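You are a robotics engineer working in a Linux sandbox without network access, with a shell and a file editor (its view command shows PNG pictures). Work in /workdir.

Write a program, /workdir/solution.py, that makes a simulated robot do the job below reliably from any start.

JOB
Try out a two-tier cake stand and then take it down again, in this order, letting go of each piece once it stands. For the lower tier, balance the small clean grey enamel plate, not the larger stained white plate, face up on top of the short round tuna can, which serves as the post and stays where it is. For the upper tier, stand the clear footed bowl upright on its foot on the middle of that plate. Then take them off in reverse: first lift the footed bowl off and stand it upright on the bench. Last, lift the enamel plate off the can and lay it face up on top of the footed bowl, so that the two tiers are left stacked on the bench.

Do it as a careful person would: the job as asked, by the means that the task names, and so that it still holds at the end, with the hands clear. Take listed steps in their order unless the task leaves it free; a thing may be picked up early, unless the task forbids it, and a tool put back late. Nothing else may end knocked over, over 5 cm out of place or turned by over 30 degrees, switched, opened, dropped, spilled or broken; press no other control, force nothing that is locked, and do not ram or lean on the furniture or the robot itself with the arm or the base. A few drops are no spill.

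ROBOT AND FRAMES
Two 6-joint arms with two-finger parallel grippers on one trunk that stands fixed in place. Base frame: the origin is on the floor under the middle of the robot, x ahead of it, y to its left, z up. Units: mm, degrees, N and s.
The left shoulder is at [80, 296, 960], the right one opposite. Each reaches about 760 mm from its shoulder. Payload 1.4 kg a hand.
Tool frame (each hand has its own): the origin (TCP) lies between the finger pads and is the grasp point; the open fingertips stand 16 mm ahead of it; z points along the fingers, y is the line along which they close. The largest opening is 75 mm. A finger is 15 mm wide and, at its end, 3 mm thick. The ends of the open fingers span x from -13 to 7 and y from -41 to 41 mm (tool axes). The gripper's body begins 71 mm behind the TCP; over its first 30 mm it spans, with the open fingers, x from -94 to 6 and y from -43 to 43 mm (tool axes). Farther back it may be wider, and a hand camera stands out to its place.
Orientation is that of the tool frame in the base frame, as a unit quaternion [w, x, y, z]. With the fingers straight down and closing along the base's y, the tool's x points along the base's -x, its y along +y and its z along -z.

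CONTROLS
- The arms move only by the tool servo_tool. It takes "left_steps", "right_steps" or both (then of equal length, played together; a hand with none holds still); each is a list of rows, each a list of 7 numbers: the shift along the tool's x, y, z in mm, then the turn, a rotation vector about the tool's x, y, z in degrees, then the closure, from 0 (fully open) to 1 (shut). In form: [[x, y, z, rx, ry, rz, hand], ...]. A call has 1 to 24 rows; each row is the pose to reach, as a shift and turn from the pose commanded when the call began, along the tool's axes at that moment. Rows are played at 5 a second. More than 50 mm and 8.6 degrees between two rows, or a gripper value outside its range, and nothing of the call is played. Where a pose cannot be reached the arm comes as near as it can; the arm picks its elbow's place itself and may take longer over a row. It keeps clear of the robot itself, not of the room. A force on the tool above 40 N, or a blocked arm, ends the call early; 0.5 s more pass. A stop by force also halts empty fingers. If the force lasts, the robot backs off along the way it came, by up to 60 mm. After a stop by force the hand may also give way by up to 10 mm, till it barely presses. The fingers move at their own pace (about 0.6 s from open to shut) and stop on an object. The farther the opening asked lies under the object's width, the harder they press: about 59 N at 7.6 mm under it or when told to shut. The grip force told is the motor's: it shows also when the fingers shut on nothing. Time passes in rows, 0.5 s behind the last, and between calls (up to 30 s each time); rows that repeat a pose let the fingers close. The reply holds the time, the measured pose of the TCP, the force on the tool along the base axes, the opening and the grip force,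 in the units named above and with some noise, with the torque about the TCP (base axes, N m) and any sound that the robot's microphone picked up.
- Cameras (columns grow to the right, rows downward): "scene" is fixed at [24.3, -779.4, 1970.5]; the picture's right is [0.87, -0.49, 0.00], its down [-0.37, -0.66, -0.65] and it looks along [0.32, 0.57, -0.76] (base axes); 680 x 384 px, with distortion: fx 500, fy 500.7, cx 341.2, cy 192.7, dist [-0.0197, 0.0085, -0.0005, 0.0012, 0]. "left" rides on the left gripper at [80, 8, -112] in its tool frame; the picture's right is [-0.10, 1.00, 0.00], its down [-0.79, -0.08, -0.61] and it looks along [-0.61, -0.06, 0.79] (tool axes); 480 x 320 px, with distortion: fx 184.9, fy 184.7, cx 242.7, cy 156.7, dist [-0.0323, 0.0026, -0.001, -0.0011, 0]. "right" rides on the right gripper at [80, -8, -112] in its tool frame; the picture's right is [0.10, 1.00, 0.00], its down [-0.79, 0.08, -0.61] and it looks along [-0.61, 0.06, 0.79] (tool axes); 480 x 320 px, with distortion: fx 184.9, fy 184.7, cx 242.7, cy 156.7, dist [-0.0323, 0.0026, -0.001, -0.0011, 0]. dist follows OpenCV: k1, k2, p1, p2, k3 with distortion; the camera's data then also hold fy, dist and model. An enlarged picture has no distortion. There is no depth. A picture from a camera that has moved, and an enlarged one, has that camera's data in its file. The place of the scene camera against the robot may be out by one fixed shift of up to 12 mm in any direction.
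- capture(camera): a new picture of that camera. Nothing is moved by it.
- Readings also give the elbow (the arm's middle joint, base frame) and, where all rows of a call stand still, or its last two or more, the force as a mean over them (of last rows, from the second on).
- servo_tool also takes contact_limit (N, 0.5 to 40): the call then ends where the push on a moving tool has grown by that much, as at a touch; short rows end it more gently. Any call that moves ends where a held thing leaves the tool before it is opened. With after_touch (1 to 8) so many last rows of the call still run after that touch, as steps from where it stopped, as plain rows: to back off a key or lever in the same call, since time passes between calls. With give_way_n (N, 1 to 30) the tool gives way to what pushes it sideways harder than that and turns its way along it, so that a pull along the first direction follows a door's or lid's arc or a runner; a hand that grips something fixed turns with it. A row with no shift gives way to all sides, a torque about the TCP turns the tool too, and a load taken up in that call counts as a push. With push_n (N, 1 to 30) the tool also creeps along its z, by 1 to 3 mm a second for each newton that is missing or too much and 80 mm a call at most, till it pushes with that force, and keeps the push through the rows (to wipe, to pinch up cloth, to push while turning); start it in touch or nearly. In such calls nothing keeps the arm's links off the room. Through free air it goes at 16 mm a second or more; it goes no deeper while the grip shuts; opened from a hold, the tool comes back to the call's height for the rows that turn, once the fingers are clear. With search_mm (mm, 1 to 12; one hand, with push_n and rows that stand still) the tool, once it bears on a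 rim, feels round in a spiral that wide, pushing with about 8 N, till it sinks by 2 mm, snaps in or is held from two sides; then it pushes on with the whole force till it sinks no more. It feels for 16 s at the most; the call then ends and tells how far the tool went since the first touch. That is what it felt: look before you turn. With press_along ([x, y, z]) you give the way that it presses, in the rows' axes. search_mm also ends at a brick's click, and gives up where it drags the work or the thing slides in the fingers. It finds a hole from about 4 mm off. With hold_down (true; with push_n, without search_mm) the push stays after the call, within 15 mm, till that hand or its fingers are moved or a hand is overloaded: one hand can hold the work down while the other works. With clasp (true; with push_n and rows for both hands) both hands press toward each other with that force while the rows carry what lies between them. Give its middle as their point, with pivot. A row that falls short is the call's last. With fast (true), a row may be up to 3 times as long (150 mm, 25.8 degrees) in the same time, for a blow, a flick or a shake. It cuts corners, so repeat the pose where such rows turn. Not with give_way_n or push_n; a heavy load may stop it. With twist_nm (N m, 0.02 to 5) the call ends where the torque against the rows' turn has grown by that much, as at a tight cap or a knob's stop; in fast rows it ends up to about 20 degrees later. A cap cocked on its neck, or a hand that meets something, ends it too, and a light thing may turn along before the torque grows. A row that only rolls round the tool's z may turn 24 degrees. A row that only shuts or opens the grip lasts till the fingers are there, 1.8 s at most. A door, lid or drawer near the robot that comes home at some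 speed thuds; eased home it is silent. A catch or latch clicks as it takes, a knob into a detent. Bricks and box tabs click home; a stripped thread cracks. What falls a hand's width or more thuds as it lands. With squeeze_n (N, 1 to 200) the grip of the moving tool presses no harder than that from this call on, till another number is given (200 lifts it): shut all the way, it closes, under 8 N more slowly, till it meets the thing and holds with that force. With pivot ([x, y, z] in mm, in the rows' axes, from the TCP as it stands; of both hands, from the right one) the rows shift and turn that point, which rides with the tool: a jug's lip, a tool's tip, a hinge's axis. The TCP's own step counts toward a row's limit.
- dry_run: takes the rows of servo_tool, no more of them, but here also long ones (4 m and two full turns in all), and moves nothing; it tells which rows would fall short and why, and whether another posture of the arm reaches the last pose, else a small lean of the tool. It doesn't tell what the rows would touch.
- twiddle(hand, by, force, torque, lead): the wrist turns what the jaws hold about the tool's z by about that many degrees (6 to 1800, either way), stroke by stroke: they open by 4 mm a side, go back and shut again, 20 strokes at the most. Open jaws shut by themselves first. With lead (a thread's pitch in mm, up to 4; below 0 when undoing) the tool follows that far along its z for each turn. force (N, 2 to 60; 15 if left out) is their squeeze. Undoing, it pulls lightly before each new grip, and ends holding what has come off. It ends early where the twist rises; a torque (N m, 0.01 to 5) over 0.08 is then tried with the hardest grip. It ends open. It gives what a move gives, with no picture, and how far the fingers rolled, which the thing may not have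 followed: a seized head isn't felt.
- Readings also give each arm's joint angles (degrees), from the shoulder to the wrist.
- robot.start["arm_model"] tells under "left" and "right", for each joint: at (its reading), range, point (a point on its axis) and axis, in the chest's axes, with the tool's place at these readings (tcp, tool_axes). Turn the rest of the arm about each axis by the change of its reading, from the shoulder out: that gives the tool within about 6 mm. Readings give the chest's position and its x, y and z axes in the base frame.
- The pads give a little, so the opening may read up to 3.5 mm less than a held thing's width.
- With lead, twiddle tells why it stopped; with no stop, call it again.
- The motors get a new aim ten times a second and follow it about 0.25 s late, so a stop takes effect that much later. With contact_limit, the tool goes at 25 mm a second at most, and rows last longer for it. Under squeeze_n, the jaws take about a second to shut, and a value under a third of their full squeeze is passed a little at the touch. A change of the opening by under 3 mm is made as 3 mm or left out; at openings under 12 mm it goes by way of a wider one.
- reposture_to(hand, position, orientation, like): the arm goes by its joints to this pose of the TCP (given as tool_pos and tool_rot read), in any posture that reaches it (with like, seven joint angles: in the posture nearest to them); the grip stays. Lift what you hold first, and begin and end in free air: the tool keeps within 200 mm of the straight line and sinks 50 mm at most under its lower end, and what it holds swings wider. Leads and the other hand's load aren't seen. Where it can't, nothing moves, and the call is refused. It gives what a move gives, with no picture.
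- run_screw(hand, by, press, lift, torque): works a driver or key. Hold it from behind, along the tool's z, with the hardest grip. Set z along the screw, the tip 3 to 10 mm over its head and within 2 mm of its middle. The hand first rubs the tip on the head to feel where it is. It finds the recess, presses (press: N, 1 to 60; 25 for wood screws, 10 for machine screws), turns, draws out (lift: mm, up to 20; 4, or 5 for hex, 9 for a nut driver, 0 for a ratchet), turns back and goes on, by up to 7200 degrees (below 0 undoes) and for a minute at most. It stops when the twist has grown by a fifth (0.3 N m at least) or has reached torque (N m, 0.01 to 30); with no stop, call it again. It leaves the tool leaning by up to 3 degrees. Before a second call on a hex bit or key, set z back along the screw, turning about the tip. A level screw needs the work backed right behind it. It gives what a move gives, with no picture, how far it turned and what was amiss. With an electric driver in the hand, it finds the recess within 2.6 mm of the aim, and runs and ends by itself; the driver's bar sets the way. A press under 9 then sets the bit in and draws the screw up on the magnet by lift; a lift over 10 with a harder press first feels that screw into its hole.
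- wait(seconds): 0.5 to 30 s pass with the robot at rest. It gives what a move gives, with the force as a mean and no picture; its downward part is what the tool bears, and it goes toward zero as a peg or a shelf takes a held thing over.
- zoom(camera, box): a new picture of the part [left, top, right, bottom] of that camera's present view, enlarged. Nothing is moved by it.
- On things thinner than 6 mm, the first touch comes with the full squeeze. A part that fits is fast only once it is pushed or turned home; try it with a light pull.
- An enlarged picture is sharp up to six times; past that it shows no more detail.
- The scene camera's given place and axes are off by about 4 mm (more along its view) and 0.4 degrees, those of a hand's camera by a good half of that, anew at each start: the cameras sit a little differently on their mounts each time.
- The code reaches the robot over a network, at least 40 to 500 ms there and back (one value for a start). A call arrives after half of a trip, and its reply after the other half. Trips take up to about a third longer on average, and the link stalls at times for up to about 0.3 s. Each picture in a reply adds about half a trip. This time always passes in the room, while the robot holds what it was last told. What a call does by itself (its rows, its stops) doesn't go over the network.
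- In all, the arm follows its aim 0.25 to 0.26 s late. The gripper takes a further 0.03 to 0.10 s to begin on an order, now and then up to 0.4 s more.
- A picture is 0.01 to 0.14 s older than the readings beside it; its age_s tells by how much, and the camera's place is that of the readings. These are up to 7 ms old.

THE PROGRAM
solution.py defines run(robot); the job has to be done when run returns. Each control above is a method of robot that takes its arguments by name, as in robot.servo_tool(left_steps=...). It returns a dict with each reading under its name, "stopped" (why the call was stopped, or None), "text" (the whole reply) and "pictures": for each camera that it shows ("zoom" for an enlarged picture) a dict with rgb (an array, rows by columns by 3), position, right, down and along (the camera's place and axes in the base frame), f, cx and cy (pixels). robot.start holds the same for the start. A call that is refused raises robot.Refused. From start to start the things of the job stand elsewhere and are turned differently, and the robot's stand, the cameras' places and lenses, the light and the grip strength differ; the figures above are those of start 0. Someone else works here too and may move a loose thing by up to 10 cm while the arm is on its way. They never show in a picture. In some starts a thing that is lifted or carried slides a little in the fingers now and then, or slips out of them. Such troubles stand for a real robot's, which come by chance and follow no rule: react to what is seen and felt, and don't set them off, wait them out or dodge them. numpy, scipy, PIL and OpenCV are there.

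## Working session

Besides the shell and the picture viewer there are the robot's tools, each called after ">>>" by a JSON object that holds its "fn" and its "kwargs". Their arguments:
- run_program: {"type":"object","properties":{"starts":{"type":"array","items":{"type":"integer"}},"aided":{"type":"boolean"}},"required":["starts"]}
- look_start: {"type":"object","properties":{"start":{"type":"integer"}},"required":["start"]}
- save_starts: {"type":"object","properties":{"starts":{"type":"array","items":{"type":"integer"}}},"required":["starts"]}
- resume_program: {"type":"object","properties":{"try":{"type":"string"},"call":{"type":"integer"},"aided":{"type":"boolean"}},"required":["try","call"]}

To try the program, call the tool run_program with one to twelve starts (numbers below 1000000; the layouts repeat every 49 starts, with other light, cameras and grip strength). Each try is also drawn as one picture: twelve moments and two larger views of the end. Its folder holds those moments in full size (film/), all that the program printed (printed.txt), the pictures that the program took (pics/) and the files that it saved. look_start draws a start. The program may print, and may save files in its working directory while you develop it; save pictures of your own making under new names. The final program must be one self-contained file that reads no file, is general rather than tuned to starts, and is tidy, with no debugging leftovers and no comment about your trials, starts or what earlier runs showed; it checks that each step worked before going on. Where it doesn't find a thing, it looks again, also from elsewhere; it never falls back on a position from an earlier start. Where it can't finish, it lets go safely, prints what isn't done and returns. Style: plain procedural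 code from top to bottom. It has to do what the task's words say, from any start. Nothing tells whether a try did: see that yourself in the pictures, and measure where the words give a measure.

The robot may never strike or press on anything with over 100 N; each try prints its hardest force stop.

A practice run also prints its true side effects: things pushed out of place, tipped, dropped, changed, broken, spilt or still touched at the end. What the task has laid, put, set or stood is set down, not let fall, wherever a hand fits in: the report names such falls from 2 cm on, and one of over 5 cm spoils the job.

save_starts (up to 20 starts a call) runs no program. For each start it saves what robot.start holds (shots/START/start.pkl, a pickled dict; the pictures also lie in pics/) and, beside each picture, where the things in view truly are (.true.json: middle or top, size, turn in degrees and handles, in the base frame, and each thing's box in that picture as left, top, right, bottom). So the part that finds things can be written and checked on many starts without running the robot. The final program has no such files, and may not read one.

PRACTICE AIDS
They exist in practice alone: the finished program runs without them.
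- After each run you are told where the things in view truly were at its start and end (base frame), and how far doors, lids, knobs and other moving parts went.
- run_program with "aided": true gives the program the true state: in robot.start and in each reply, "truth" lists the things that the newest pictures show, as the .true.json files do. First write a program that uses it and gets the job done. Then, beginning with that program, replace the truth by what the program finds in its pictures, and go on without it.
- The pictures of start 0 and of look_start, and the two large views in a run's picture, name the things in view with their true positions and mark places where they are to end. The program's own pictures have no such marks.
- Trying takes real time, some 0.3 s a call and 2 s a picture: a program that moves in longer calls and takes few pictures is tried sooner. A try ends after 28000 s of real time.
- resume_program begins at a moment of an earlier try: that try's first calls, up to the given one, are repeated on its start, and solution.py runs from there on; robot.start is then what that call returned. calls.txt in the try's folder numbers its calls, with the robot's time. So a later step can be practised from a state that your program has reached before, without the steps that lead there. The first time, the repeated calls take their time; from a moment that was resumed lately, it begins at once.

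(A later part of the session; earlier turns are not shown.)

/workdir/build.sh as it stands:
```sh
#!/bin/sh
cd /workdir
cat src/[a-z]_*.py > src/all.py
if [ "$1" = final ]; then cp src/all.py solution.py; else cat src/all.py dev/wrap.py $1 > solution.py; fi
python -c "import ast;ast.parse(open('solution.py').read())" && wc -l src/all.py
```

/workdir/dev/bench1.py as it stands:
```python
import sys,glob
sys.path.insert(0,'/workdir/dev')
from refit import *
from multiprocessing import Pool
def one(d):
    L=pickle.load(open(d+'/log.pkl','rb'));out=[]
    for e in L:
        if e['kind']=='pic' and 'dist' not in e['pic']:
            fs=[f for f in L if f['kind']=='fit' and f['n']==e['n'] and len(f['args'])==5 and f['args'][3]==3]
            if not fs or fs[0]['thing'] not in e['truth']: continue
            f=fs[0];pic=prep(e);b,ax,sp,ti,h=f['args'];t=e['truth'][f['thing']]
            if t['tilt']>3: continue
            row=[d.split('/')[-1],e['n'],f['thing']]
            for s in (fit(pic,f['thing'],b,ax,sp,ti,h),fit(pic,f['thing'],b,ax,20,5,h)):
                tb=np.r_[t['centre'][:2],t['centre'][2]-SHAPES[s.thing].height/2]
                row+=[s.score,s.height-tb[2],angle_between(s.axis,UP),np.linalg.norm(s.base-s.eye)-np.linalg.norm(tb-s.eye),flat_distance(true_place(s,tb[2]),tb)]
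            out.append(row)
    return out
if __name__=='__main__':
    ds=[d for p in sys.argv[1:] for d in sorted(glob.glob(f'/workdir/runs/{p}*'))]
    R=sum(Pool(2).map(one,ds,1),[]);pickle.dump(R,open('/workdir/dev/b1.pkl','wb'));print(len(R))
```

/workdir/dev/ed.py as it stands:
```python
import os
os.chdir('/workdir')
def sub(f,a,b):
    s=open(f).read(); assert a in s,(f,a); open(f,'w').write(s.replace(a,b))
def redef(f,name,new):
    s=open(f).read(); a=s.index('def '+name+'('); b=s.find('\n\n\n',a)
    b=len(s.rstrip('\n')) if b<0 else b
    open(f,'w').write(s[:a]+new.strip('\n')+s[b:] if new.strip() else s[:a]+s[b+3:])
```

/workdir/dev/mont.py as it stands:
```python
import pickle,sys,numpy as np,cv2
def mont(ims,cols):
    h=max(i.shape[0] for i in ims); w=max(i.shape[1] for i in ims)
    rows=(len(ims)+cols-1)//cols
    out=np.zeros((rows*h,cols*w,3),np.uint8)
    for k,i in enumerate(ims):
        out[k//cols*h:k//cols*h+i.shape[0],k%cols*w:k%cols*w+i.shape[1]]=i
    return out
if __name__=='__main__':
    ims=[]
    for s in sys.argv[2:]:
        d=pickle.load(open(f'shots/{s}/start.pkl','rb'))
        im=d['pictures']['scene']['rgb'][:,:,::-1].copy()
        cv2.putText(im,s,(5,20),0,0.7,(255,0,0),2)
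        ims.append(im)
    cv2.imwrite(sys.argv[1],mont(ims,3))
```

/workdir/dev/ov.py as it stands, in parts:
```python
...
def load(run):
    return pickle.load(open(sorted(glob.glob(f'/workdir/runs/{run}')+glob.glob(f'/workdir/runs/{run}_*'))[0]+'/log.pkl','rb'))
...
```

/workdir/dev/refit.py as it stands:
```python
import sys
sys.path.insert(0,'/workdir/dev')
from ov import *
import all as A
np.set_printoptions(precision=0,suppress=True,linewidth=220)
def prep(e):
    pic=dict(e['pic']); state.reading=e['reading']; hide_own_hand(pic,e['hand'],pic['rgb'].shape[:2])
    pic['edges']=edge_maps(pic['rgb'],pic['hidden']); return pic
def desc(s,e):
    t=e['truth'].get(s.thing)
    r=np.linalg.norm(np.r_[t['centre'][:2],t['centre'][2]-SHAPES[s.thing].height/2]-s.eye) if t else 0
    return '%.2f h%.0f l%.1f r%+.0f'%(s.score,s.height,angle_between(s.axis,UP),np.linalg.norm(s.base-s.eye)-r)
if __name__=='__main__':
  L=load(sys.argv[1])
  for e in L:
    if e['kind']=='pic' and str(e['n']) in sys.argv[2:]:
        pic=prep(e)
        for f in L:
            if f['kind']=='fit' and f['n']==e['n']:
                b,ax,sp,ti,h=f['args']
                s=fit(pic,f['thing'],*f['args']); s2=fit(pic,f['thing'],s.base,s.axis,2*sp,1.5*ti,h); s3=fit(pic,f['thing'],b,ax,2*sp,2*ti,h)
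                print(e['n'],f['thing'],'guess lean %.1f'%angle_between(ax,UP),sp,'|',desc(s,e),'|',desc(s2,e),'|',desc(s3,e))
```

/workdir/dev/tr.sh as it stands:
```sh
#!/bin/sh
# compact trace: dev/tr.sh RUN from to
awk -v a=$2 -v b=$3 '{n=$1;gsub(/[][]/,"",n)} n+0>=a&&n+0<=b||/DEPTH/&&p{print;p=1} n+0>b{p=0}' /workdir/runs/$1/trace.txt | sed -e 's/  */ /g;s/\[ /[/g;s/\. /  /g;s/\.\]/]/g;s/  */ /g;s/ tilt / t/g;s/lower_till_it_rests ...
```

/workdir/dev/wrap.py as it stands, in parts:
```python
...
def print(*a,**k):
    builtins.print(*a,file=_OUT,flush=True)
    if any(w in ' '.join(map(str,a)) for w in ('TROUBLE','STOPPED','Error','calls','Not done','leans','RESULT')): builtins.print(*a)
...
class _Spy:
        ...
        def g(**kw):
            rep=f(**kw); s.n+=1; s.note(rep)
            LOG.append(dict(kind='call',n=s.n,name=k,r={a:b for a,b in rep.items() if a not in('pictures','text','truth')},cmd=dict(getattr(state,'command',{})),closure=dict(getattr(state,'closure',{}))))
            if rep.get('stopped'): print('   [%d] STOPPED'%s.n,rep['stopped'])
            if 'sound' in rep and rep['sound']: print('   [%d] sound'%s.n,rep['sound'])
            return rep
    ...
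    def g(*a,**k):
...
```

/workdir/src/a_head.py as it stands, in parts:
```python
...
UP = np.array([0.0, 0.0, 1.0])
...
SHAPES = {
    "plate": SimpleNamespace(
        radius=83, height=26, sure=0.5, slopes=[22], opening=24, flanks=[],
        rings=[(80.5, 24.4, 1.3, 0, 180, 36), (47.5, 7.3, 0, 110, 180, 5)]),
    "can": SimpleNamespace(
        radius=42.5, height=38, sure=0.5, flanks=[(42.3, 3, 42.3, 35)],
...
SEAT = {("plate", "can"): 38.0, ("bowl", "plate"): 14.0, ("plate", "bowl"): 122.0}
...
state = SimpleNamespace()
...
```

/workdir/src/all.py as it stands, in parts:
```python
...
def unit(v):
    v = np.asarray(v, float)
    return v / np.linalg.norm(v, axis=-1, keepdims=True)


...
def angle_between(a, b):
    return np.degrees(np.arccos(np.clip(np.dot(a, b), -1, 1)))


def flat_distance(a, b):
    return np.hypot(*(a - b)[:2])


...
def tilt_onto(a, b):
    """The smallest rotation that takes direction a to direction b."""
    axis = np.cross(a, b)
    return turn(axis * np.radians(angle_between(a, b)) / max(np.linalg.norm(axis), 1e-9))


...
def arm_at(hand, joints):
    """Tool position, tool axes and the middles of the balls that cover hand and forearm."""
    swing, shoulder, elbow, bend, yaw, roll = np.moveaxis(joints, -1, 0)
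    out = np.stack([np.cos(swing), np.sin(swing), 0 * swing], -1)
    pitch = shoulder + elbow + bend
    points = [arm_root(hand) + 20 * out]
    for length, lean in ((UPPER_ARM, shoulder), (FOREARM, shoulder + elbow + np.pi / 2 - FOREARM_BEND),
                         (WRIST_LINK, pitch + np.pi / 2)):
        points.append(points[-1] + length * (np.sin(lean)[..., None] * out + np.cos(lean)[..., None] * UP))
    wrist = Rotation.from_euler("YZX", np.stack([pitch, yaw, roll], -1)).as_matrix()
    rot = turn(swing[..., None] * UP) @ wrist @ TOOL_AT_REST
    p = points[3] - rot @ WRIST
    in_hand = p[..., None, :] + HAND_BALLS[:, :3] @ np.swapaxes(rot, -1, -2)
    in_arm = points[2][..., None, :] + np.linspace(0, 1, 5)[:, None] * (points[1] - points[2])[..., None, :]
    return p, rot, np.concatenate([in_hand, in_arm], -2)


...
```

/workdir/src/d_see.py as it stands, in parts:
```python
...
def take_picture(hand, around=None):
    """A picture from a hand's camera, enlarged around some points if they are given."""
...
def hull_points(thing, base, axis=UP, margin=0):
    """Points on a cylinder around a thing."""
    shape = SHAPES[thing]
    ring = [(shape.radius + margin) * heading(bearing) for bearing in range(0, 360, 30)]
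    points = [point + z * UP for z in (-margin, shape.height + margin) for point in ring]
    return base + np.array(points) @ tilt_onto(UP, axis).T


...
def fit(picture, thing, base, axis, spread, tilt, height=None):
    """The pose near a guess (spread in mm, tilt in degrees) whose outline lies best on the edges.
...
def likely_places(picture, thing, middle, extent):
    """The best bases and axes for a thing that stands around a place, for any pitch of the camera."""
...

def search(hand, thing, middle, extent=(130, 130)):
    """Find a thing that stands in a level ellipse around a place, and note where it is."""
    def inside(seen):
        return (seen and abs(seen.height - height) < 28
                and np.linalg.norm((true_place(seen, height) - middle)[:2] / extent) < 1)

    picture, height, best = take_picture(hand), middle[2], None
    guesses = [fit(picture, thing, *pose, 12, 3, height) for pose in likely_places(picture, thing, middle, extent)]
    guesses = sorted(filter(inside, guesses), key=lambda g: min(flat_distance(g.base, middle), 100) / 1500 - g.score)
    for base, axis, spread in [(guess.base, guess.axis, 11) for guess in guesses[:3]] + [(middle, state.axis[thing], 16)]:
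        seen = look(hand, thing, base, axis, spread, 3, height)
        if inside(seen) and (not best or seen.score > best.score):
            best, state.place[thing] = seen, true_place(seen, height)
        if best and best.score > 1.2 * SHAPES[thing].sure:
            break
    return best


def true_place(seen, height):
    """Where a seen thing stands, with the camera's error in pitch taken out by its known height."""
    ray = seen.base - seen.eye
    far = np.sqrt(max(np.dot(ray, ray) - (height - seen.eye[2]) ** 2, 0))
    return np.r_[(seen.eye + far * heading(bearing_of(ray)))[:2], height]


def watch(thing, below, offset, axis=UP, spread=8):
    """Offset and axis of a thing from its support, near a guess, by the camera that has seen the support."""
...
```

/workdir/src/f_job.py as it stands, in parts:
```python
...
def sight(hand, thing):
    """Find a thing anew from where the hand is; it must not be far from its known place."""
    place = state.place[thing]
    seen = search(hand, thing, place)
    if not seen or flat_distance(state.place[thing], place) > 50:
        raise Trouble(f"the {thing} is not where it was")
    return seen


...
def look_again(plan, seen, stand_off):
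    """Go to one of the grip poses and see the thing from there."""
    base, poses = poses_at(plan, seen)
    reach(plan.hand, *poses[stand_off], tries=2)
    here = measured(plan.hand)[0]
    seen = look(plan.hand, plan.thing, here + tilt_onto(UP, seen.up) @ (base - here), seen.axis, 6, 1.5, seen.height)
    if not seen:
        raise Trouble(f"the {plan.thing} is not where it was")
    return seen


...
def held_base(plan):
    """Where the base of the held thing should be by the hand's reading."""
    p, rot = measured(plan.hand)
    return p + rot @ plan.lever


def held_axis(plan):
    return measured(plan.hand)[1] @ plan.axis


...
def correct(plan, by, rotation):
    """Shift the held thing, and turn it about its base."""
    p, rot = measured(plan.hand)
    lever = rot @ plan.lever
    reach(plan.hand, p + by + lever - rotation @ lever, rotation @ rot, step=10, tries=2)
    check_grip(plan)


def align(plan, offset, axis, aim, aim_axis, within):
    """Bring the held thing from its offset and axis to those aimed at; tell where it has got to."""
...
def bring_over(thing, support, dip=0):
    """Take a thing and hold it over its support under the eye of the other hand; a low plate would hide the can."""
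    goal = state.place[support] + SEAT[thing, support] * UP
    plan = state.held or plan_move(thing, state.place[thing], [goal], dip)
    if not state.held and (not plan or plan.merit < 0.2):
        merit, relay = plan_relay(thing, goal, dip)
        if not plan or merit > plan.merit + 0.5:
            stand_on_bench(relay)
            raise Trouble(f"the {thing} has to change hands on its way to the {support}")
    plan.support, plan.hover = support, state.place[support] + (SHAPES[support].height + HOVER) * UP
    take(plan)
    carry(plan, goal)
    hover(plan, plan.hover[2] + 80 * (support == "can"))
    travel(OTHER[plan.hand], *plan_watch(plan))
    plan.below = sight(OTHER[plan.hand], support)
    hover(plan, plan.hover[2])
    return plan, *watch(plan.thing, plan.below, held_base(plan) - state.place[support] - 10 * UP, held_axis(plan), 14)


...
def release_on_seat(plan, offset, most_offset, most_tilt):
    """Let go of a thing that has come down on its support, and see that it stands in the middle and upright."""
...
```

```bash
cd /workdir && sed -i "s/pic=dict(e\['pic'\]);/pic=dict(e['pic'],hand=e['hand']);/" dev/refit.py && cat > dev/b1s.py <<'E'
import pickle,numpy as np
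R=pickle.load(open('/workdir/dev/b1.pkl','rb'))
np.set_printoptions(precision=2,suppress=True,linewidth=200)
for th,sure in (('plate',.5),('can',.5),('bowl',.37)):
    r=[x for x in R if x[2]==th];v=np.array([x[3:] for x in r])
    for k,n in ((0,'narrow'),(5,'wide')):
        good=(abs(v[:,k+3])<22)&(v[:,k+4]<35)&(v[:,k]>.8*sure)
        print(th,n,good.sum(),'of',len(v),'good',np.sort(v[good,k])[:8],'bad',np.sort(v[~good,k])[::-1][:10])
    print('  dh/lean',[(round(a),round(b)) for a,b in v[good&(abs(v[:,6])>12)][:,6:8]][:25])
    print('  differ',[(x[0][4:],x[1],round(float(x[3]),2),round(float(x[8]),2),round(x[11])) for x in r if x[3]>sure and abs(x[6]-x[11])>5][:12])
E
OMP_NUM_THREADS=1 OPENBLAS_NUM_THREADS=1 timeout 570 python dev/bench1.py 033 034 035 038 && python dev/b1s.py
```

```text
580
plate narrow 157 of 196 good [0.56 0.56 0.58 0.59 0.6  0.6  0.61 0.62] bad [0.76 0.76 0.75 0.75 0.69 0.66 0.65 0.64 0.64 0.64]
plate wide 163 of 196 good [0.56 0.56 0.59 0.6  0.6  0.6  0.61 0.62] bad [0.76 0.76 0.76 0.76 0.75 0.75 0.7  0.7  0.7  0.69]
  dh/lean [(13, 4), (-23, 12), (18, 4), (23, 9), (24, 9), (24, 9), (30, 9), (-24, 12), (23, 10), (29, 9), (24, 9), (29, 9)]
  differ [('start35', 66, 0.69, 0.76, -90), ('start35', 69, 0.63, 0.68, 164), ('start35', 109, 0.63, 0.7, 167), ('start35', 151, 0.64, 0.68, 154), ('start35', 192, 0.63, 0.69, 157), ('start35', 207, 0.64, 0.68, 162), ('start35', 249, 0.63, 0.69, 163), ('start35', 292, 0.64, 0.68, 155), ('start35', 338, 0.66, 0.7, 170), ('start35', 382, 0.64, 0.68, 161), ('start35', 65, 0.63, 0.69, 170), ('start35', 73, 0.62, 0.69, 168)]
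can narrow 68 of 105 good [0.42 0.43 0.43 0.45 0.45 0.46 0.47 0.47] bad [0.51 0.44 0.43 0.42 0.41 0.39 0.39 0.39 0.39 0.37]
can wide 77 of 105 good [0.43 0.44 0.45 0.45 0.45 0.45 0.45 0.46] bad [0.4  0.39 0.39 0.39 0.39 0.39 0.39 0.39 0.38 0.37]
  dh/lean [(15, 8), (-14, 5), (-17, 8), (-14, 5), (-17, 8), (-13, 5), (-15, 5)]
  differ [('start46', 9, 0.55, 0.7, 0), ('start9', 5, 0.58, 0.71, -1), ('start46', 9, 0.57, 0.7, 0), ('start9', 5, 0.57, 0.72, -1), ('start20', 58, 0.57, 0.71, 1), ('start20', 107, 0.58, 0.72, 1), ('start20', 156, 0.58, 0.71, 1), ('start23', 9, 0.6, 0.71, 4), ('start46', 9, 0.54, 0.69, 0), ('start47', 9, 0.61, 0.73, 2), ('start12', 9, 0.51, 0.65, 0), ('start23', 9, 0.6, 0.71, 4)]
bowl narrow 206 of 279 good [0.3  0.35 0.35 0.36 0.37 0.37 0.37 0.38] bad [0.57 0.56 0.55 0.55 0.54 0.32 0.31 0.3  0.29 0.29]
bowl wide 206 of 279 good [0.36 0.37 0.37 0.37 0.38 0.38 0.38 0.38] bad [0.57 0.57 0.57 0.56 0.56 0.55 0.55 0.55 0.54 0.38]
  dh/lean [(-21, 6)]
  differ [('start35', 282, 0.38, 0.4, 5)]
```

```bash
cd /workdir && python - <<'E'
import pickle,numpy as np
R=pickle.load(open('/workdir/dev/b1.pkl','rb'))
for x in R:
    s=dict(plate=.5,can=.5,bowl=.37)[x[2]]
    if x[8]>s and not(abs(x[11])<22 and x[12]<35) and not (x[0].endswith('start35') and x[11]>140): print(x[:3],np.round(x[8:],2))
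print([(x[0],x[1],round(float(x[8]),2)) for x in R if x[2]=='can' and .4<x[8]<.55 and abs(x[11])<22 and x[12]<35])
E
```

```text
['033_start35', 65, 'plate'] [  0.76  28.98   3.41 -90.57 428.83]
['033_start35', 66, 'plate'] [  0.76  28.37   3.36 -89.98 429.11]
['038_start47', 200, 'plate'] [ 0.55  3.51  6.07 31.37 39.86]
['038_start47', 297, 'bowl'] [  0.55  33.33  10.51 -19.02  47.91]
['038_start47', 298, 'bowl'] [  0.55  32.63  10.6  -18.61  47.54]
['038_start47', 300, 'bowl'] [  0.54  32.35  10.4  -18.19  46.51]
['038_start47', 319, 'bowl'] [  0.57  34.94  11.18 -18.85  52.66]
['038_start47', 338, 'bowl'] [  0.57  35.19  11.28 -18.83  52.67]
['038_start47', 394, 'bowl'] [ 0.38  6.46 11.32  8.98 48.37]
['038_start47', 397, 'bowl'] [  0.55  34.21  11.28 -17.54  51.95]
['038_start47', 416, 'bowl'] [  0.56  35.02  11.18 -18.96  52.82]
['038_start47', 432, 'bowl'] [  0.56  34.94  11.07 -18.69  51.84]
['038_start47', 435, 'bowl'] [  0.57  35.24  11.06 -18.85  52.03]
[('035_start20', 28, 0.48), ('035_start20', 29, 0.47), ('035_start20', 47, 0.46), ('035_start20', 66, 0.47), ('035_start20', 68, 0.45), ('035_start20', 127, 0.43), ('035_start20', 145, 0.45), ('035_start20', 146, 0.45), ('035_start20', 147, 0.46), ('035_start20', 164, 0.45), ('035_start20', 226, 0.44), ('035_start20', 244, 0.47), ('035_start20', 263, 0.47), ('035_start20', 265, 0.45), ('035_start32', 32, 0.55)]
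```

```bash
cd /workdir && python - <<'E'
exec(open('dev/ed.py').read())
A,C,D,E_,F='src/a_head.py','src/c_move.py','src/d_see.py','src/e_plan.py','src/f_job.py'
redef(D,'look','''
def at_height(seen, height):
    """Whether a seen thing can stand at a height; a hand that leans more than it reads is also farther off."""
    return abs(seen.height - height) < 16 + 2.2 * angle_between(seen.up, UP)


def look(hand, thing, base, axis, spread, height):
    """Enlarge the place where a thing should stand and fit it there; None if it is not seen."""
    picture = take_picture(hand, hull_points(thing, base, axis, 10 + 0.8 * spread))
    seen = fit(picture, thing, base, axis, spread, spread / 4, height)
    return seen if seen.score > SHAPES[thing].sure and at_height(seen, height) else None
''')
redef(D,'search','''
def search(hand, thing, middle, extent=(130, 130)):
    """Find a thing that stands in a level ellipse around a place, and note where it is."""
    def inside(seen):
        return at_height(seen, height) and np.linalg.norm((true_place(seen, height) - middle)[:2] / extent) < 1

    picture, height, best = take_picture(hand), middle[2], None
    guesses = [fit(picture, thing, *pose, 18, 4.5, height) for pose in likely_places(picture, thing, middle, extent)]
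    guesses = sorted(filter(inside, guesses), key=lambda g: min(flat_distance(g.base, middle), 100) / 1500 - g.score)
    for base, axis in [(guess.base, guess.axis) for guess in guesses[:3]] + [(middle, state.axis[thing])]:
        seen = look(hand, thing, base, axis, 20, height)
        if seen and inside(seen) and (not best or seen.score > best.score):
            best, state.place[thing] = seen, true_place(seen, height)
        if best and best.score > 1.2 * SHAPES[thing].sure:
            break
    return best
''')
sub(F,"seen.axis, 6, 1.5, seen.height)","seen.axis, 6, seen.height)")
sub(F,"flat_distance(state.place[thing], place) > 50","flat_distance(state.place[thing], place) > 70")
sub(F,'''    return plan, *watch(plan.thing, plan.below, held_base(plan) - state.place[support] - 10 * UP, held_axis(plan), 14)''',
'''    guess = held_base(plan) - (goal - SEAT[thing, support] * UP + state.place[support]) / 2 - 10 * UP
    return plan, *watch(thing, plan.below, guess, held_axis(plan), 20)''')
E
dev/tr.sh 038_start35 136 204 | cut -c1-110; dev/tr.sh 038_start23 290 350 | cut -c1-110
```

```text
[138] look_again 0.54 lean 1.1 h 901
[143] take w 7.0
[146] carry w 6.0 bearing -50
[149] plan_watch right bearing 60 slope 22 dist 360
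[153] sight right plate [629.2 121.9 938 ] lean 3.0 h 937| 0.63 | plate c[623 114 951] t0 z938.0
[157] watch [0.6 -23 83.9] t1.0 b.41 p.65 | TRUE [1 -22 84] t1 err [-0 -1 0]
[160] watch [-1.3 -0.1 35.9] t1.2 b.45 p.63 | TRUE [0 3 35] t1 err [-2 -3 1]
[163] watch [-0.5 -0.9 26.9] t0.7 b.43 p.68 | TRUE [1 2 26] t1 err [-1 -3 1]
[166] watch [-1.2 -0.6 22.2] t0.4 b.42 p.68 | TRUE [1 4 21] t1 err [-2 -4 2]
[169] watch [4.9 -1.7 18.8] t0.9 b.42 p.62 | TRUE [5 -1 18] t2 err [-0 -1 1]
[172] watch [-3.2 1.3 16.7] t0.8 b.45 p.60 | TRUE [-1 0 15] t0 err [-2 1 2]
[175] watch [-4.7 2.5 17.6] t1.0 b.43 p.61 | TRUE [-1 1 16] t0 err [-3 2 2]
[178] watch [4.1 2.9 21.1] t0.8 b.43 p.64 | TRUE [5 -1 21] t1 err [-1 4 1]
[181] watch [1.5 2.3 21.6] t0.3 b.43 p.66 | TRUE [2 -1 21] t1 err [-1 3 1]
[184] watch [6.9 0.2 17.7] t1.2 b.42 p.64 | TRUE [5 -1 17] t2 err [2 2 1]
[187] watch [-7.5 2.9 18.3] t1.5 b.43 p.63 | TRUE [-5 1 18] t2 err [-3 1 1]
[190] watch [-2.1 -0.8 22.3] t0.3 b.42 p.67 | TRUE [-0 -3 22] t1 err [-2 2 1]
[193] watch [3.4 -6.4 17.2] t1.5 b.42 p.62 | TRUE [3 -3 17] t2 err [1 -3 1]
[197] watch [6.3 -4.5 15.7] t7.0 b.49 p.61 | TRUE [5 -3 15] t8 err [2 -2 1]
[203] locate plate [625 106.9 938 ] h937 0.63 p.63 | plate c[624 114 951] t0 z938.0
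[204] watch [7.2 -4.6 15.4] t7.5 b.53 p.60 | TRUE [4 -4 15] t8 err [3 -0 0]
[204] plan_move bowl left side -1 slope 22 bearing -50.0 merit 0.58
[297] lower z 1061.2 cmd 1058.9
[298] watch [3.4 1.6 121.1] t13.5 p.72 b.40 | TRUE [-5 5 122] t13 err [8 -4 -1] bowlyaw -50
DEPTH 145.38500978248385 -48.57142857142857
[300] watch [-7 7.4 142.8] t16.5 p.73 b.47 | TRUE [-8 11 143] t16 err [1 -3 -0] bowlyaw -55
[303] watch [-5 8.3 149.5] t16.6 p.73 b.45 | TRUE [-6 12 150] t16 err [1 -4 -1] bowlyaw -55
[306] watch [-8.8 6.3 151 ] t17.5 p.75 b.45 | TRUE [-10 10 151] t17 err [2 -4 -0] bowlyaw -55
[309] watch [-7.3 5.4 142.4] t18.3 p.73 b.46 | TRUE [-10 8 142] t18 err [2 -3 0] bowlyaw -55
[319] lower z 1067.6 cmd 1065.6
[320] watch [0.4 -0.3 124.2] t15.3 p.72 b.44 | TRUE [-8 5 124] t15 err [8 -5 0] bowlyaw -55
DEPTH 148.30355407121263 -31.516259959645744
[324] watch [0.4 -0.5 124.1] t15.2 p.81 b.40 | TRUE [-8 6 125] t15 err [8 -6 -1] bowlyaw -55
[341] lower z 1057.7 cmd 1055.8
[343] watch [6.9 -2.1 120.9] t7.2 p.80 b.39 | TRUE [-0 4 122] t7 err [7 -6 -1] bowlyaw -56
```

```bash
cd /workdir && python - <<'E'
exec(open('dev/ed.py').read())
F='src/f_job.py'
redef(F,'bowl_on_plate','''
def bowl_on_plate():
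    """A push on its rim would tip the bowl, so it is lowered only until the camera sees it seated.

    If it drifts aside on the last bit, it comes down anew from a little to the other side.
    """
    seat, drift = SEAT["bowl", "plate"] * UP, np.zeros(3)
    plan, offset, axis = bring_over("bowl", "plate")
    offset, axis = align(plan, offset, axis, seat + 27 * UP, UP, 5)
    for _ in range(4):
        above, axis = align(plan, offset, axis, seat + 7 * UP - drift, UP, 2.5)
        correct(plan, (seat[2] - 1 - above[2]) * UP, np.eye(3))
        offset, axis = watch("bowl", plan.below, seat, UP, 6)
        if np.linalg.norm(offset - seat) < 5:
            break
        drift = np.clip(offset - above, -6, 6) * [0.8, 0.8, 0]
    release_on_seat(plan, offset, 10, 7)
''')
E
./build.sh
```

```text
1162 src/all.py
```

>>> {"fn": "run_program", "kwargs": {"starts": [47,6,8,13,14,15,16,17], "aided": true}}

```text
start 47: the program ran to its end; ended at 646 s after 306 calls; force stops 0; side effects: none; picture: runs/039_start47/film.png
truly, at the start (base frame, mm): enamel plate middle [463.0, 290.0, 913.0], turned -111.0 degrees; can of tuna middle [572.0, 111.0, 919.0], turned -59.0 degrees; footed trifle bowl middle [494.0, -169.0, 978.0], turned -60.0 degrees; tiled bench top [760.0, 120.0, 900.0], turned -90.0 degrees; cutlery drawer middle [586.0, -205.0, 746.0], slid to 0.1 (shut 0.0, open 380.0); towel drawer middle [586.0, 445.0, 746.0], slid to 0.0 (shut 0.0, open 380.0); mug middle [700.0, 420.0, 947.0], turned -120.0 degrees; mug middle [710.0, -180.0, 947.0], turned 110.0 degrees; cereal bowl middle [720.0, 200.0, 934.0], turned -90.0 degrees
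truly, at the end (base frame, mm): enamel plate middle [501.0, -94.0, 1037.0], turned -136.0 degrees; can of tuna middle [572.0, 111.0, 919.0], turned -59.0 degrees; footed trifle bowl middle [503.0, -94.0, 978.0], turned -42.0 degrees; tiled bench top [760.0, 120.0, 900.0], turned -90.0 degrees
truly, parts that move: cutlery drawer slides from 0 (shut) to 380 (open) mm: 0.1 at the start, 0.1 to 0.1 on the way, 0.1 at the end; towel drawer slides from 0 (shut) to 380 (open) mm: 0 at the start, 0 to 0 on the way, 0 at the end; kitchen scale tare button slides from 0 (shut) to 2 (open) mm: -0 at the start, -0 to -0 on the way, -0 at the end; kettle lid turns from 0 (shut) to 82 (open) degrees: -0 at the start, -0 to -0 on the way, -0 at the end
[96] TROUBLE in bowl_on_plate : the bowl has to change hands on its way to the plate
calls 306 time 645.4 cpu 136

start 6: the program ran to its end; ended at 591 s after 352 calls; force stops 0; side effects: none; picture: runs/039_start6/film.png
truly, at the start (base frame, mm): enamel plate middle [449.0, 204.0, 913.0], turned 108.0 degrees; can of tuna middle [485.0, -83.0, 919.0], turned 59.0 degrees; footed trifle bowl middle [462.0, -285.0, 978.0], turned -25.0 degrees; tiled bench top [760.0, 20.0, 900.0], turned -90.0 degrees; towel drawer middle [586.0, 345.0, 746.0], slid to 0.0 (shut 0.0, open 380.0); cutlery drawer middle [586.0, -305.0, 746.0], slid to 0.1 (shut 0.0, open 380.0); mug middle [700.0, 320.0, 947.0], turned -120.0 degrees; mug middle [710.0, -280.0, 947.0], turned 110.0 degrees
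truly, at the end (base frame, mm): enamel plate middle [486.0, -82.0, 951.0], turned 98.0 degrees; can of tuna middle [485.0, -83.0, 919.0], turned 59.0 degrees; footed trifle bowl middle [453.0, -303.0, 978.0], turned -51.0 degrees; tiled bench top [760.0, 20.0, 900.0], turned -90.0 degrees
truly, parts that move: towel drawer slides from 0 (shut) to 380 (open) mm: 0 at the start, 0 to 0 on the way, 0 at the end; cutlery drawer slides from 0 (shut) to 380 (open) mm: 0.1 at the start, 0.1 to 0.1 on the way, 0.1 at the end
[87] TROUBLE in bowl_on_plate/watch : the bowl is not to be seen over the plate
[106] TROUBLE in bowl_on_plate/watch : the bowl is not to be seen over the plate
[124] TROUBLE in bowl_on_plate/watch : the bowl is not to be seen over the plate
[189] TROUBLE in bowl_on_plate/watch : the bowl is not to be seen over the plate
[208] TROUBLE in bowl_on_plate/watch : the bowl is not to be seen over the plate
[226] TROUBLE in bowl_on_plate/watch : the bowl is not to be seen over the plate
[289] TROUBLE in bowl_on_plate/watch : the bowl is not to be seen over the plate
[307] TROUBLE in bowl_on_plate/watch : the bowl is not to be seen over the plate
[324] TROUBLE in bowl_on_plate/watch : the bowl is not to be seen over the plate
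Not done: the bowl on the plate
Not done: the bowl on the bench
Not done: the plate on the bowl
calls 352 time 590.6 cpu 146

start 8: the program ran to its end; ended at 572 s after 327 calls; force stops 0; side effects: none; picture: runs/039_start8/film.png
truly, at the start (base frame, mm): enamel plate middle [516.0, 331.0, 913.0], turned -15.0 degrees; can of tuna middle [507.0, 146.0, 919.0], turned 118.0 degrees; footed trifle bowl middle [543.0, -203.0, 978.0], turned 48.0 degrees; tiled bench top [810.0, 170.0, 900.0], turned -90.0 degrees; cutlery drawer middle [636.0, -155.0, 746.0], slid to 0.1 (shut 0.0, open 380.0); towel drawer middle [636.0, 495.0, 746.0], slid to 0.0 (shut 0.0, open 380.0)
truly, at the end (base frame, mm): enamel plate middle [510.0, -62.0, 1037.0], turned -34.0 degrees; can of tuna middle [507.0, 146.0, 919.0], turned 118.0 degrees; footed trifle bowl middle [511.0, -63.0, 978.0], turned 66.0 degrees; tiled bench top [810.0, 170.0, 900.0], turned -90.0 degrees
truly, parts that move: cutlery drawer slides from 0 (shut) to 380 (open) mm: 0.1 at the start, 0.1 to 0.1 on the way, 0.1 at the end; towel drawer slides from 0 (shut) to 380 (open) mm: 0 at the start, 0 to 0 on the way, 0 at the end; kitchen scale tare button slides from 0 (shut) to 2 (open) mm: -0 at the start, -0 to -0 on the way, -0 at the end
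[101] TROUBLE in bowl_on_plate : the bowl has to change hands on its way to the plate
calls 327 time 571.7 cpu 142

start 13: the program ran to its end; ended at 483 s after 297 calls; force stops 0; side effects: none; picture: runs/039_start13/film.png
truly, at the start (base frame, mm): enamel plate middle [460.0, 109.0, 913.0], turned 53.0 degrees; can of tuna middle [480.0, -129.0, 919.0], turned 49.0 degrees; footed trifle bowl middle [482.0, -329.0, 978.0], turned 61.0 degrees; tiled bench top [760.0, -30.0, 900.0], turned -90.0 degrees; towel drawer middle [586.0, 295.0, 746.0], slid to 0.0 (shut 0.0, open 380.0); mug middle [700.0, 270.0, 947.0], turned -120.0 degrees
truly, at the end (base frame, mm): enamel plate middle [479.0, -344.0, 1036.0], turned 12.0 degrees; can of tuna middle [478.0, -133.0, 919.0], turned 51.0 degrees; footed trifle bowl middle [480.0, -345.0, 978.0], turned 34.0 degrees; tiled bench top [760.0, -30.0, 900.0], turned -90.0 degrees
truly, parts that move: towel drawer slides from 0 (shut) to 380 (open) mm: 0 at the start, 0 to 0 on the way, 0 at the end; cutlery drawer slides from 0 (shut) to 380 (open) mm: 0.1 at the start, 0.1 to 0.1 on the way, 0.1 at the end; kitchen scale tare button slides from 0 (shut) to 2 (open) mm: -0 at the start, -0 to -0 on the way, -0 at the end
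calls 297 time 482.8 cpu 119

start 14: the program ran to its end; ended at 558 s after 285 calls; force stops 0; side effects: none; picture: runs/039_start14/film.png
truly, at the start (base frame, mm): enamel plate middle [483.0, 247.0, 913.0], turned -100.0 degrees; can of tuna middle [452.0, 37.0, 919.0], turned 33.0 degrees; footed trifle bowl middle [476.0, -272.0, 978.0], turned -5.0 degrees; tiled bench top [760.0, 20.0, 900.0], turned -90.0 degrees; towel drawer middle [586.0, 345.0, 746.0], slid to 0.0 (shut 0.0, open 380.0); cutlery drawer middle [586.0, -305.0, 746.0], slid to 0.1 (shut 0.0, open 380.0); mug middle [700.0, 320.0, 947.0], turned -120.0 degrees; mug middle [710.0, -280.0, 947.0], turned 110.0 degrees
truly, at the end (base frame, mm): enamel plate middle [517.0, -158.0, 1037.0], turned -135.0 degrees; can of tuna middle [452.0, 37.0, 919.0], turned 33.0 degrees; footed trifle bowl middle [519.0, -158.0, 978.0], turned -25.0 degrees; tiled bench top [760.0, 20.0, 900.0], turned -90.0 degrees
truly, parts that move: towel drawer slides from 0 (shut) to 380 (open) mm: 0 at the start, 0 to 0 on the way, 0 at the end; cutlery drawer slides from 0 (shut) to 380 (open) mm: 0.1 at the start, 0.1 to 0.1 on the way, 0.1 at the end; toaster browning dial turns from 0 (shut) to 250 (open) degrees: 100 at the start, 100 to 100 on the way, 100 at the end; kitchen scale tare button slides from 0 (shut) to 2 (open) mm: -0 at the start, -0 to -0 on the way, -0 at the end
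calls 285 time 558.1 cpu 108

start 15: the program ran to its end; ended at 527 s after 263 calls; force stops 0; side effects: none; picture: runs/039_start15/film.png
truly, at the start (base frame, mm): enamel plate middle [499.0, 298.0, 913.0], turned 166.0 degrees; can of tuna middle [417.0, -5.0, 919.0], turned 156.0 degrees; footed trifle bowl middle [472.0, -241.0, 978.0], turned 160.0 degrees; tiled bench top [760.0, 120.0, 900.0], turned -90.0 degrees; towel drawer middle [586.0, 445.0, 746.0], slid to 0.0 (shut 0.0, open 380.0); cutlery drawer middle [586.0, -205.0, 746.0], slid to 0.1 (shut 0.0, open 380.0); mug middle [700.0, 420.0, 947.0], turned -120.0 degrees; cereal bowl middle [720.0, 200.0, 934.0], turned -90.0 degrees
truly, at the end (base frame, mm): enamel plate middle [477.0, -239.0, 1037.0], turned 131.0 degrees; can of tuna middle [417.0, -5.0, 919.0], turned 156.0 degrees; footed trifle bowl middle [478.0, -240.0, 978.0], turned 146.0 degrees
truly, parts that move: towel drawer slides from 0 (shut) to 380 (open) mm: 0 at the start, 0 to 0 on the way, 0 at the end; cutlery drawer slides from 0 (shut) to 380 (open) mm: 0.1 at the start, 0.1 to 0.1 on the way, 0.1 at the end
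calls 263 time 527.2 cpu 106

start 16: the program ran to its end; ended at 456 s after 291 calls; force stops 0; side effects: none; picture: runs/039_start16/film.png
truly, at the start (base frame, mm): enamel plate middle [459.0, 243.0, 913.0], turned 176.0 degrees; can of tuna middle [515.0, -41.0, 919.0], turned 12.0 degrees; footed trifle bowl middle [460.0, -224.0, 978.0], turned 8.0 degrees; tiled bench top [760.0, 20.0, 900.0], turned -90.0 degrees; towel drawer middle [586.0, 345.0, 746.0], slid to 0.0 (shut 0.0, open 380.0); cutlery drawer middle [586.0, -305.0, 746.0], slid to 0.1 (shut 0.0, open 380.0); mug middle [710.0, -280.0, 947.0], turned 110.0 degrees
truly, at the end (base frame, mm): enamel plate middle [475.0, -236.0, 1037.0], turned 175.0 degrees; can of tuna middle [515.0, -41.0, 919.0], turned 12.0 degrees; footed trifle bowl middle [476.0, -235.0, 978.0], turned -7.0 degrees
truly, parts that move: towel drawer slides from 0 (shut) to 380 (open) mm: 0 at the start, 0 to 0 on the way, 0 at the end; cutlery drawer slides from 0 (shut) to 380 (open) mm: 0.1 at the start, 0.1 to 0.1 on the way, 0.1 at the end; toaster browning dial turns from 0 (shut) to 250 (open) degrees: 100 at the start, 100 to 100 on the way, 100 at the end; kitchen scale tare button slides from 0 (shut) to 2 (open) mm: -0 at the start, -0 to -0 on the way, -0 at the end
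[82] TROUBLE in bowl_on_plate/watch : the bowl is not to be seen over the plate
calls 291 time 456.4 cpu 111

start 17: the program ran to its end; ended at 537 s after 263 calls; force stops 0; side effects: none; picture: runs/039_start17/film.png
truly, at the start (base frame, mm): enamel plate middle [427.0, 177.0, 913.0], turned 176.0 degrees; can of tuna middle [449.0, -23.0, 919.0], turned 81.0 degrees; footed trifle bowl middle [455.0, -247.0, 978.0], turned 1.0 degrees; tiled bench top [710.0, 70.0, 900.0], turned -90.0 degrees; mug middle [650.0, 370.0, 947.0], turned -120.0 degrees; towel drawer middle [536.0, 395.0, 746.0], slid to 0.0 (shut 0.0, open 380.0); cereal bowl middle [670.0, 150.0, 934.0], turned -90.0 degrees
truly, at the end (base frame, mm): enamel plate middle [457.0, -237.0, 1037.0], turned 148.0 degrees; can of tuna middle [449.0, -23.0, 919.0], turned 81.0 degrees; footed trifle bowl middle [458.0, -237.0, 978.0], turned -11.0 degrees; tiled bench top [710.0, 70.0, 900.0], turned -90.0 degrees
truly, parts that move: towel drawer slides from 0 (shut) to 380 (open) mm: 0 at the start, 0 to 0 on the way, 0 at the end; kitchen scale tare button slides from 0 (shut) to 2 (open) mm: -0 at the start, -0 to -0 on the way, -0 at the end; cutlery drawer slides from 0 (shut) to 380 (open) mm: 0.1 at the start, 0.1 to 0.1 on the way, 0.1 at the end
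calls 263 time 536.5 cpu 103
```

```bash
cd /workdir && python dev/res.py 039 | sed -e 's/D1[0-9.]*@[-0-9]*([0-9,t]*) //g' | cut -c1-150; python dev/ov.py c3 s0.85 039_start6 83 84 87 106 039_start16 78 79 80 81 82
```

```text
039_start13 
  [8] plate r-1/22 w3.5 w3.5 true(3,-1,38)t0 e(0,0,-0) 
  [69] bowl r-1/40 w3.5 w2.9 true(0,1,15)t1 e(1,0,1) true(0,1,15)t1 e(-3,-2,2) 
  [110] bowl r-1/40 w5.5 w4.3 bench t4 
  [160] plate r1/22 w3.5 w3.5 true(-2,2,124)t5 e(2,-4,-3)
039_start14 
  [12] plate l-1/22 w3.6 w3.6 true(2,3,38)t0 e(0,-0,0) 
  [61] bowl r-1/30 w6.3 w6.3 true(1,1,15)t2 e(-1,2,2) true(1,2,15)t2 e(3,-2,-1) 
  [109] bowl r-1/30 w7.9 w5.9 bench t7 
  [152] plate r-1/22 w3.6 w3.6 true(-3,-0,125)t4 e(6,5,-3)
039_start15 
  [12] plate r1/22 w3.8 w3.5 true(-1,-4,38)t0 e(1,2,1) 
  [63] bowl r-1/40 w6.6 w5.2 true(0,-0,15)t1 e(2,3,1) true(2,-0,15)t1 e(-3,-2,2) 
  [108] bowl r-1/40 w5.6 w5.6 bench t2 
  [153] plate r-1/22 w3.8 w3.8 true(-2,2,125)t4 e(6,-0,-4)
039_start16 
  [12] plate l-1/22 w3.8 w3.8 true(4,-1,38)t0 e(-2,0,1) 
  [61] bowl r-1/30 w6.5 w6.5 ![82]watch w6.5 w6.5 true(-1,-0,15)t1 e(1,2,2) true(-1,0,15)t1 e(3,1,1) 
  [117] bowl r-1/30 w6.1 w5.7 bench t1 
  [160] plate r-1/22 w3.4 w3.4 true(-2,-1,125)t4 e(6,1,-2)
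039_start17 
  [8] plate l-1/22 w3.6 w3.6 true(-1,3,38)t0 e(-0,-1,0) 
  [56] bowl r-1/40 w6.4 w6.4 true(1,-0,15)t1 e(1,0,1) true(0,0,15)t1 e(-2,-2,1) 
  [101] bowl r-1/40 w5.6 w4.8 bench t1 
  [148] plate r1/22 w3.6 w3.6 true(-2,-0,125)t3 e(7,1,-4)
039_start47 
  [12] plate l-1/22 w4.0 w4.0 true(1,1,38)t0 e(0,-0,1) 
  [61] bowl r-1/50 w2.6 w2.6 ![96]bowl_on_plate 
  [103] bowl l1/22 w7.0 w7.0 true(1,-0,15)t1 e(-0,-1,1) true(1,-0,15)t1 e(1,-1,1) 
  [146] bowl l1/22 w9.0 w8.8 bench t2 
  [190] plate l1/22 w4.0 w4.0 true(-3,0,125)t4 e(5,-3,-3)
039_start6 
  [12] plate l-1/22 w4.0 w4.0 true(1,1,38)t0 e(-0,-0,-0) 
  [59] bowl r-1/40 w6.2 w6.2 ![87]watch w6.2 w6.2 ![106]watch w6.2 w6.2 ![124]watch w6.2 w6.2 
  [161] bowl r-1/40 w5.0 w5.0 ![189]watch w5.0 w5.0 ![208]watch w5.0 w5.0 ![226]watch w5.0 w5.0 
  [263] bowl r-1/40 w3.4 w3.4 ![289]watch w3.4 w3.4 ![307]watch w3.4 w3.4 ![324]watch w3.4 w3.4
039_start8 
  [12] plate l-1/22 w3.7 w3.7 true(1,1,38)t0 e(-1,-1,0) 
  [63] bowl r1/50 w4.0 w3.4 ![101]bowl_on_plate 
  [108] bowl l1/30 w5.6 w5.6 true(2,1,15)t1 e(2,-2,1) true(1,-1,15)t1 e(3,-1,-0) 
  [152] bowl l1/22 w9.6 w9.3 bench t0 
  [198] plate l1/22 w3.4 w3.4 true(-2,2,125)t3 e(6,-4,-1)
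```

View /workdir/view/z.png

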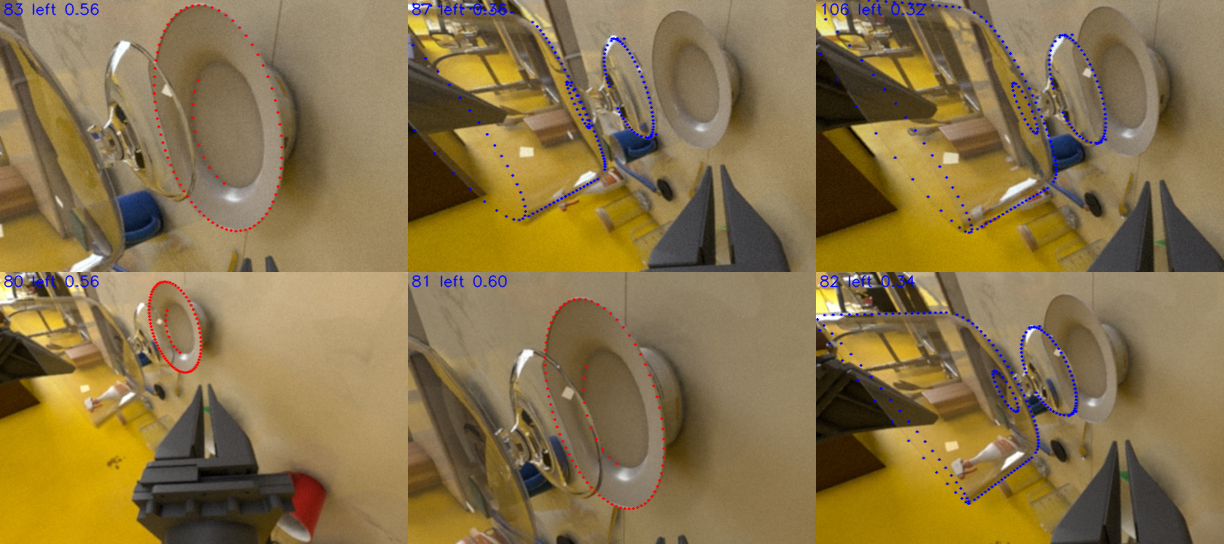

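```bash
cd /workdir && cat > dev/bench2.py <<'E'
import sys,glob
sys.path.insert(0,'/workdir/dev')
from refit import *
from multiprocessing import Pool
def one(d):
    L=pickle.load(open(d+'/log.pkl','rb'));out=[];rng=np.random.default_rng(1)
    for e in L:
        if e['kind']=='pic' and 'watch' in e['stage']:
            fs=[f for f in L if f['kind']=='fit' and f['n']==e['n']]
            f=fs[0];b,ax,sp,ti=f['args'];row=[d.split('/')[-1],e['n'],f['thing'],sp,f['score'],fs[-1]['thing'],fs[-1]['score']]
            if sp>12:
                pic=prep(e)
                for k in range(3):
                    a=rng.uniform(0,6.3);s=fit(pic,f['thing'],f['base']+95*(np.cos(a)*pic['right']+np.sin(a)*pic['down']),ax,sp,ti)
                    if np.linalg.norm(s.base-f['base'])>12: row.append(s.score)
            out.append(row)
    return out
if __name__=='__main__':
    ds=[d for p in sys.argv[1:] for d in sorted(glob.glob(f'/workdir/runs/{p}*'))]
    R=sum(Pool(2).map(one,ds,1),[]);np.set_printoptions(precision=2)
    for th in('plate','bowl'):
        r=[x for x in R if x[2]==th]
        print(th,'first',np.sort([x[4] for x in r if x[3]>12])[:16],'\n later',np.percentile([x[4] for x in r if x[3]<=12],[0,2,10,50]),'false',np.sort(sum([x[7:] for x in r],[]))[::-1][:12])
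    for th in SHAPES: print('support',th,np.percentile([x[6] for x in R if x[5]==th and x[2]!=th],[0,2,10,50]))
E
OMP_NUM_THREADS=1 OPENBLAS_NUM_THREADS=1 timeout 570 python dev/bench2.py 035 038 039; grep -h -A1 "sight .* plate" runs/039*/trace.txt | grep watch | cut -c1-120
```

```text
plate first [0.62 0.62 0.63 0.64 0.64 0.65 0.66 0.66 0.67 0.68 0.69 0.7  0.7  0.7  0.72 0.72] 
 later [0.6  0.65 0.69 0.76] false [0.62 0.62 0.56 0.54 0.54 0.54 0.51 0.51 0.51 0.5  0.5  0.5 ]
bowl first [0.31 0.32 0.32 0.33 0.33 0.34 0.34 0.34 0.34 0.36 0.37 0.38 0.41 0.41 0.41 0.43] 
 later [0.38 0.4  0.43 0.54] false [0.38 0.38 0.34 0.33 0.33 0.32 0.32 0.31 0.31 0.31 0.31 0.31]
support plate [0.51 0.52 0.56 0.63]
support can [0.1  0.25 0.5  0.6 ]
support bowl [0.28 0.39 0.44 0.51]
[92] watch [ -0.8 -10.2  56.5] tilt 2.7 | bowl 0.45 plate 0.57 | TRUE [  2. -14.  55.] tilt 3 err [-3.  4.  2.]
[90] watch [ 5.6 -5.4 66.1] tilt 4.7 | bowl 0.51 plate 0.62 | TRUE [ 7. -6. 64.] tilt 4 err [-1.  1.  2.]
[86] watch [ 3.3  0.4 68.2] tilt 5.3 | bowl 0.37 plate 0.56 | TRUE [-0.  0. 69.] tilt 4 err [ 4. -0. -1.]
[82] TROUBLE in bowl_on_plate/watch : the bowl is not to be seen over the plate
[99] watch [ 6.6 -2.  62.6] tilt 1.7 | bowl 0.41 plate 0.59 | TRUE [ 7. -2. 62.] tilt 1 err [-0.  0.  1.]
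[83] watch [-4.9 -2.6 97.2] tilt 3.0 | bowl 0.43 plate 0.75 | TRUE [-3. -4. 97.] tilt 4 err [-2.  1.  1.]
[128] watch [ -6.6 -16.3  56.9] tilt 4.2 | bowl 0.55 plate 0.62 | TRUE [ -6. -16.  56.] tilt 4 err [-1. -1.  1.]
[87] TROUBLE in bowl_on_plate/watch : the bowl is not to be seen over the plate
[106] TROUBLE in bowl_on_plate/watch : the bowl is not to be seen over the plate
[124] TROUBLE in bowl_on_plate/watch : the bowl is not to be seen over the plate
[189] TROUBLE in bowl_on_plate/watch : the bowl is not to be seen over the plate
[208] TROUBLE in bowl_on_plate/watch : the bowl is not to be seen over the plate
[226] TROUBLE in bowl_on_plate/watch : the bowl is not to be seen over the plate
[289] TROUBLE in bowl_on_plate/watch : the bowl is not to be seen over the plate
[307] TROUBLE in bowl_on_plate/watch : the bowl is not to be seen over the plate
[324] TROUBLE in bowl_on_plate/watch : the bowl is not to be seen over the plate
[132] watch [-4.9 -8.7 64.8] tilt 6.0 | bowl 0.51 plate 0.62 | TRUE [-5. -6. 64.] tilt 6 err [-0. -3.  1.]
```

```bash
cd /workdir && cat > dev/bench3.py <<'E'
import sys,glob
sys.path.insert(0,'/workdir/dev')
from refit import *
rows=[]
for d in [d for p in sys.argv[1:] for d in sorted(glob.glob(f'/workdir/runs/{p}*'))]:
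    L=pickle.load(open(d+'/log.pkl','rb'));g={}
    for e in L:
        if e['kind']=='pic' and 'watch' in e['stage'] and 'bowl_on_plate' in e['stage']:
            fs=[f for f in L if f['kind']=='fit' and f['n']==e['n']];f=fs[0]
            if len(fs)<2: p=None
            v=e['pic']['position']-f['base']-157*f['axis'];el=90-angle_between(unit(v),f['axis'])
            err=np.nan*UP
            if len(fs)>1 and 'bowl' in e['truth'] and 'plate' in e['truth']:
                true=np.subtract(e['truth']['bowl']['centre'],e['truth']['plate']['centre'])+(13-78.5)*UP
                lean=tilt_onto(fs[1]['axis'],UP);err=lean@(f['base']+78.5*f['axis']-fs[1]['base'])-78.5*UP-true
            rows.append([el,np.linalg.norm(v),f['score'],fs[-1]['score'],np.hypot(*err[:2]),abs(err[2])])
r=np.array(rows);np.set_printoptions(precision=2)
for a,b in zip([-20,-5,0,5,10,15,20,30],[-5,0,5,10,15,20,30,60]):
    m=(r[:,0]>=a)&(r[:,0]<b)
    if m.any(): print(a,b,m.sum(),'dist/bowl/plate/lat/z',np.nanmedian(r[m,1:],0),'min bowl',r[m,2].min().round(2),'lat90',np.nanpercentile(r[m,4],90).round(1))
E
python dev/bench3.py 032 033 034 035 038 039; grep -h -B3 "sight .* plate.*z938" runs/039*/trace.txt | grep plan_watch | cut -d' ' -f3- | sort | uniq -c
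```

```text
-20 -5 22 dist/bowl/plate/lat/z [284.37   0.43   0.61   1.75   0.76] min bowl 0.31 lat90 5.1
-5 0 18 dist/bowl/plate/lat/z [283.47   0.45   0.59   1.53   0.99] min bowl 0.32 lat90 2.9
0 5 53 dist/bowl/plate/lat/z [282.28   0.52   0.63   1.28   0.83] min bowl 0.38 lat90 2.3
5 10 93 dist/bowl/plate/lat/z [283.41   0.52   0.64   1.03   1.09] min bowl 0.39 lat90 5.0
10 15 1 dist/bowl/plate/lat/z [260.03   0.55   0.61   1.16   1.07] min bowl 0.55 lat90 1.2
      2 left bearing -45 slope 22 dist 300
     13 left bearing -60 slope 22 dist 300
      1 right bearing 15 slope 22 dist 300
      1 right bearing 30 slope 22 dist 300
```

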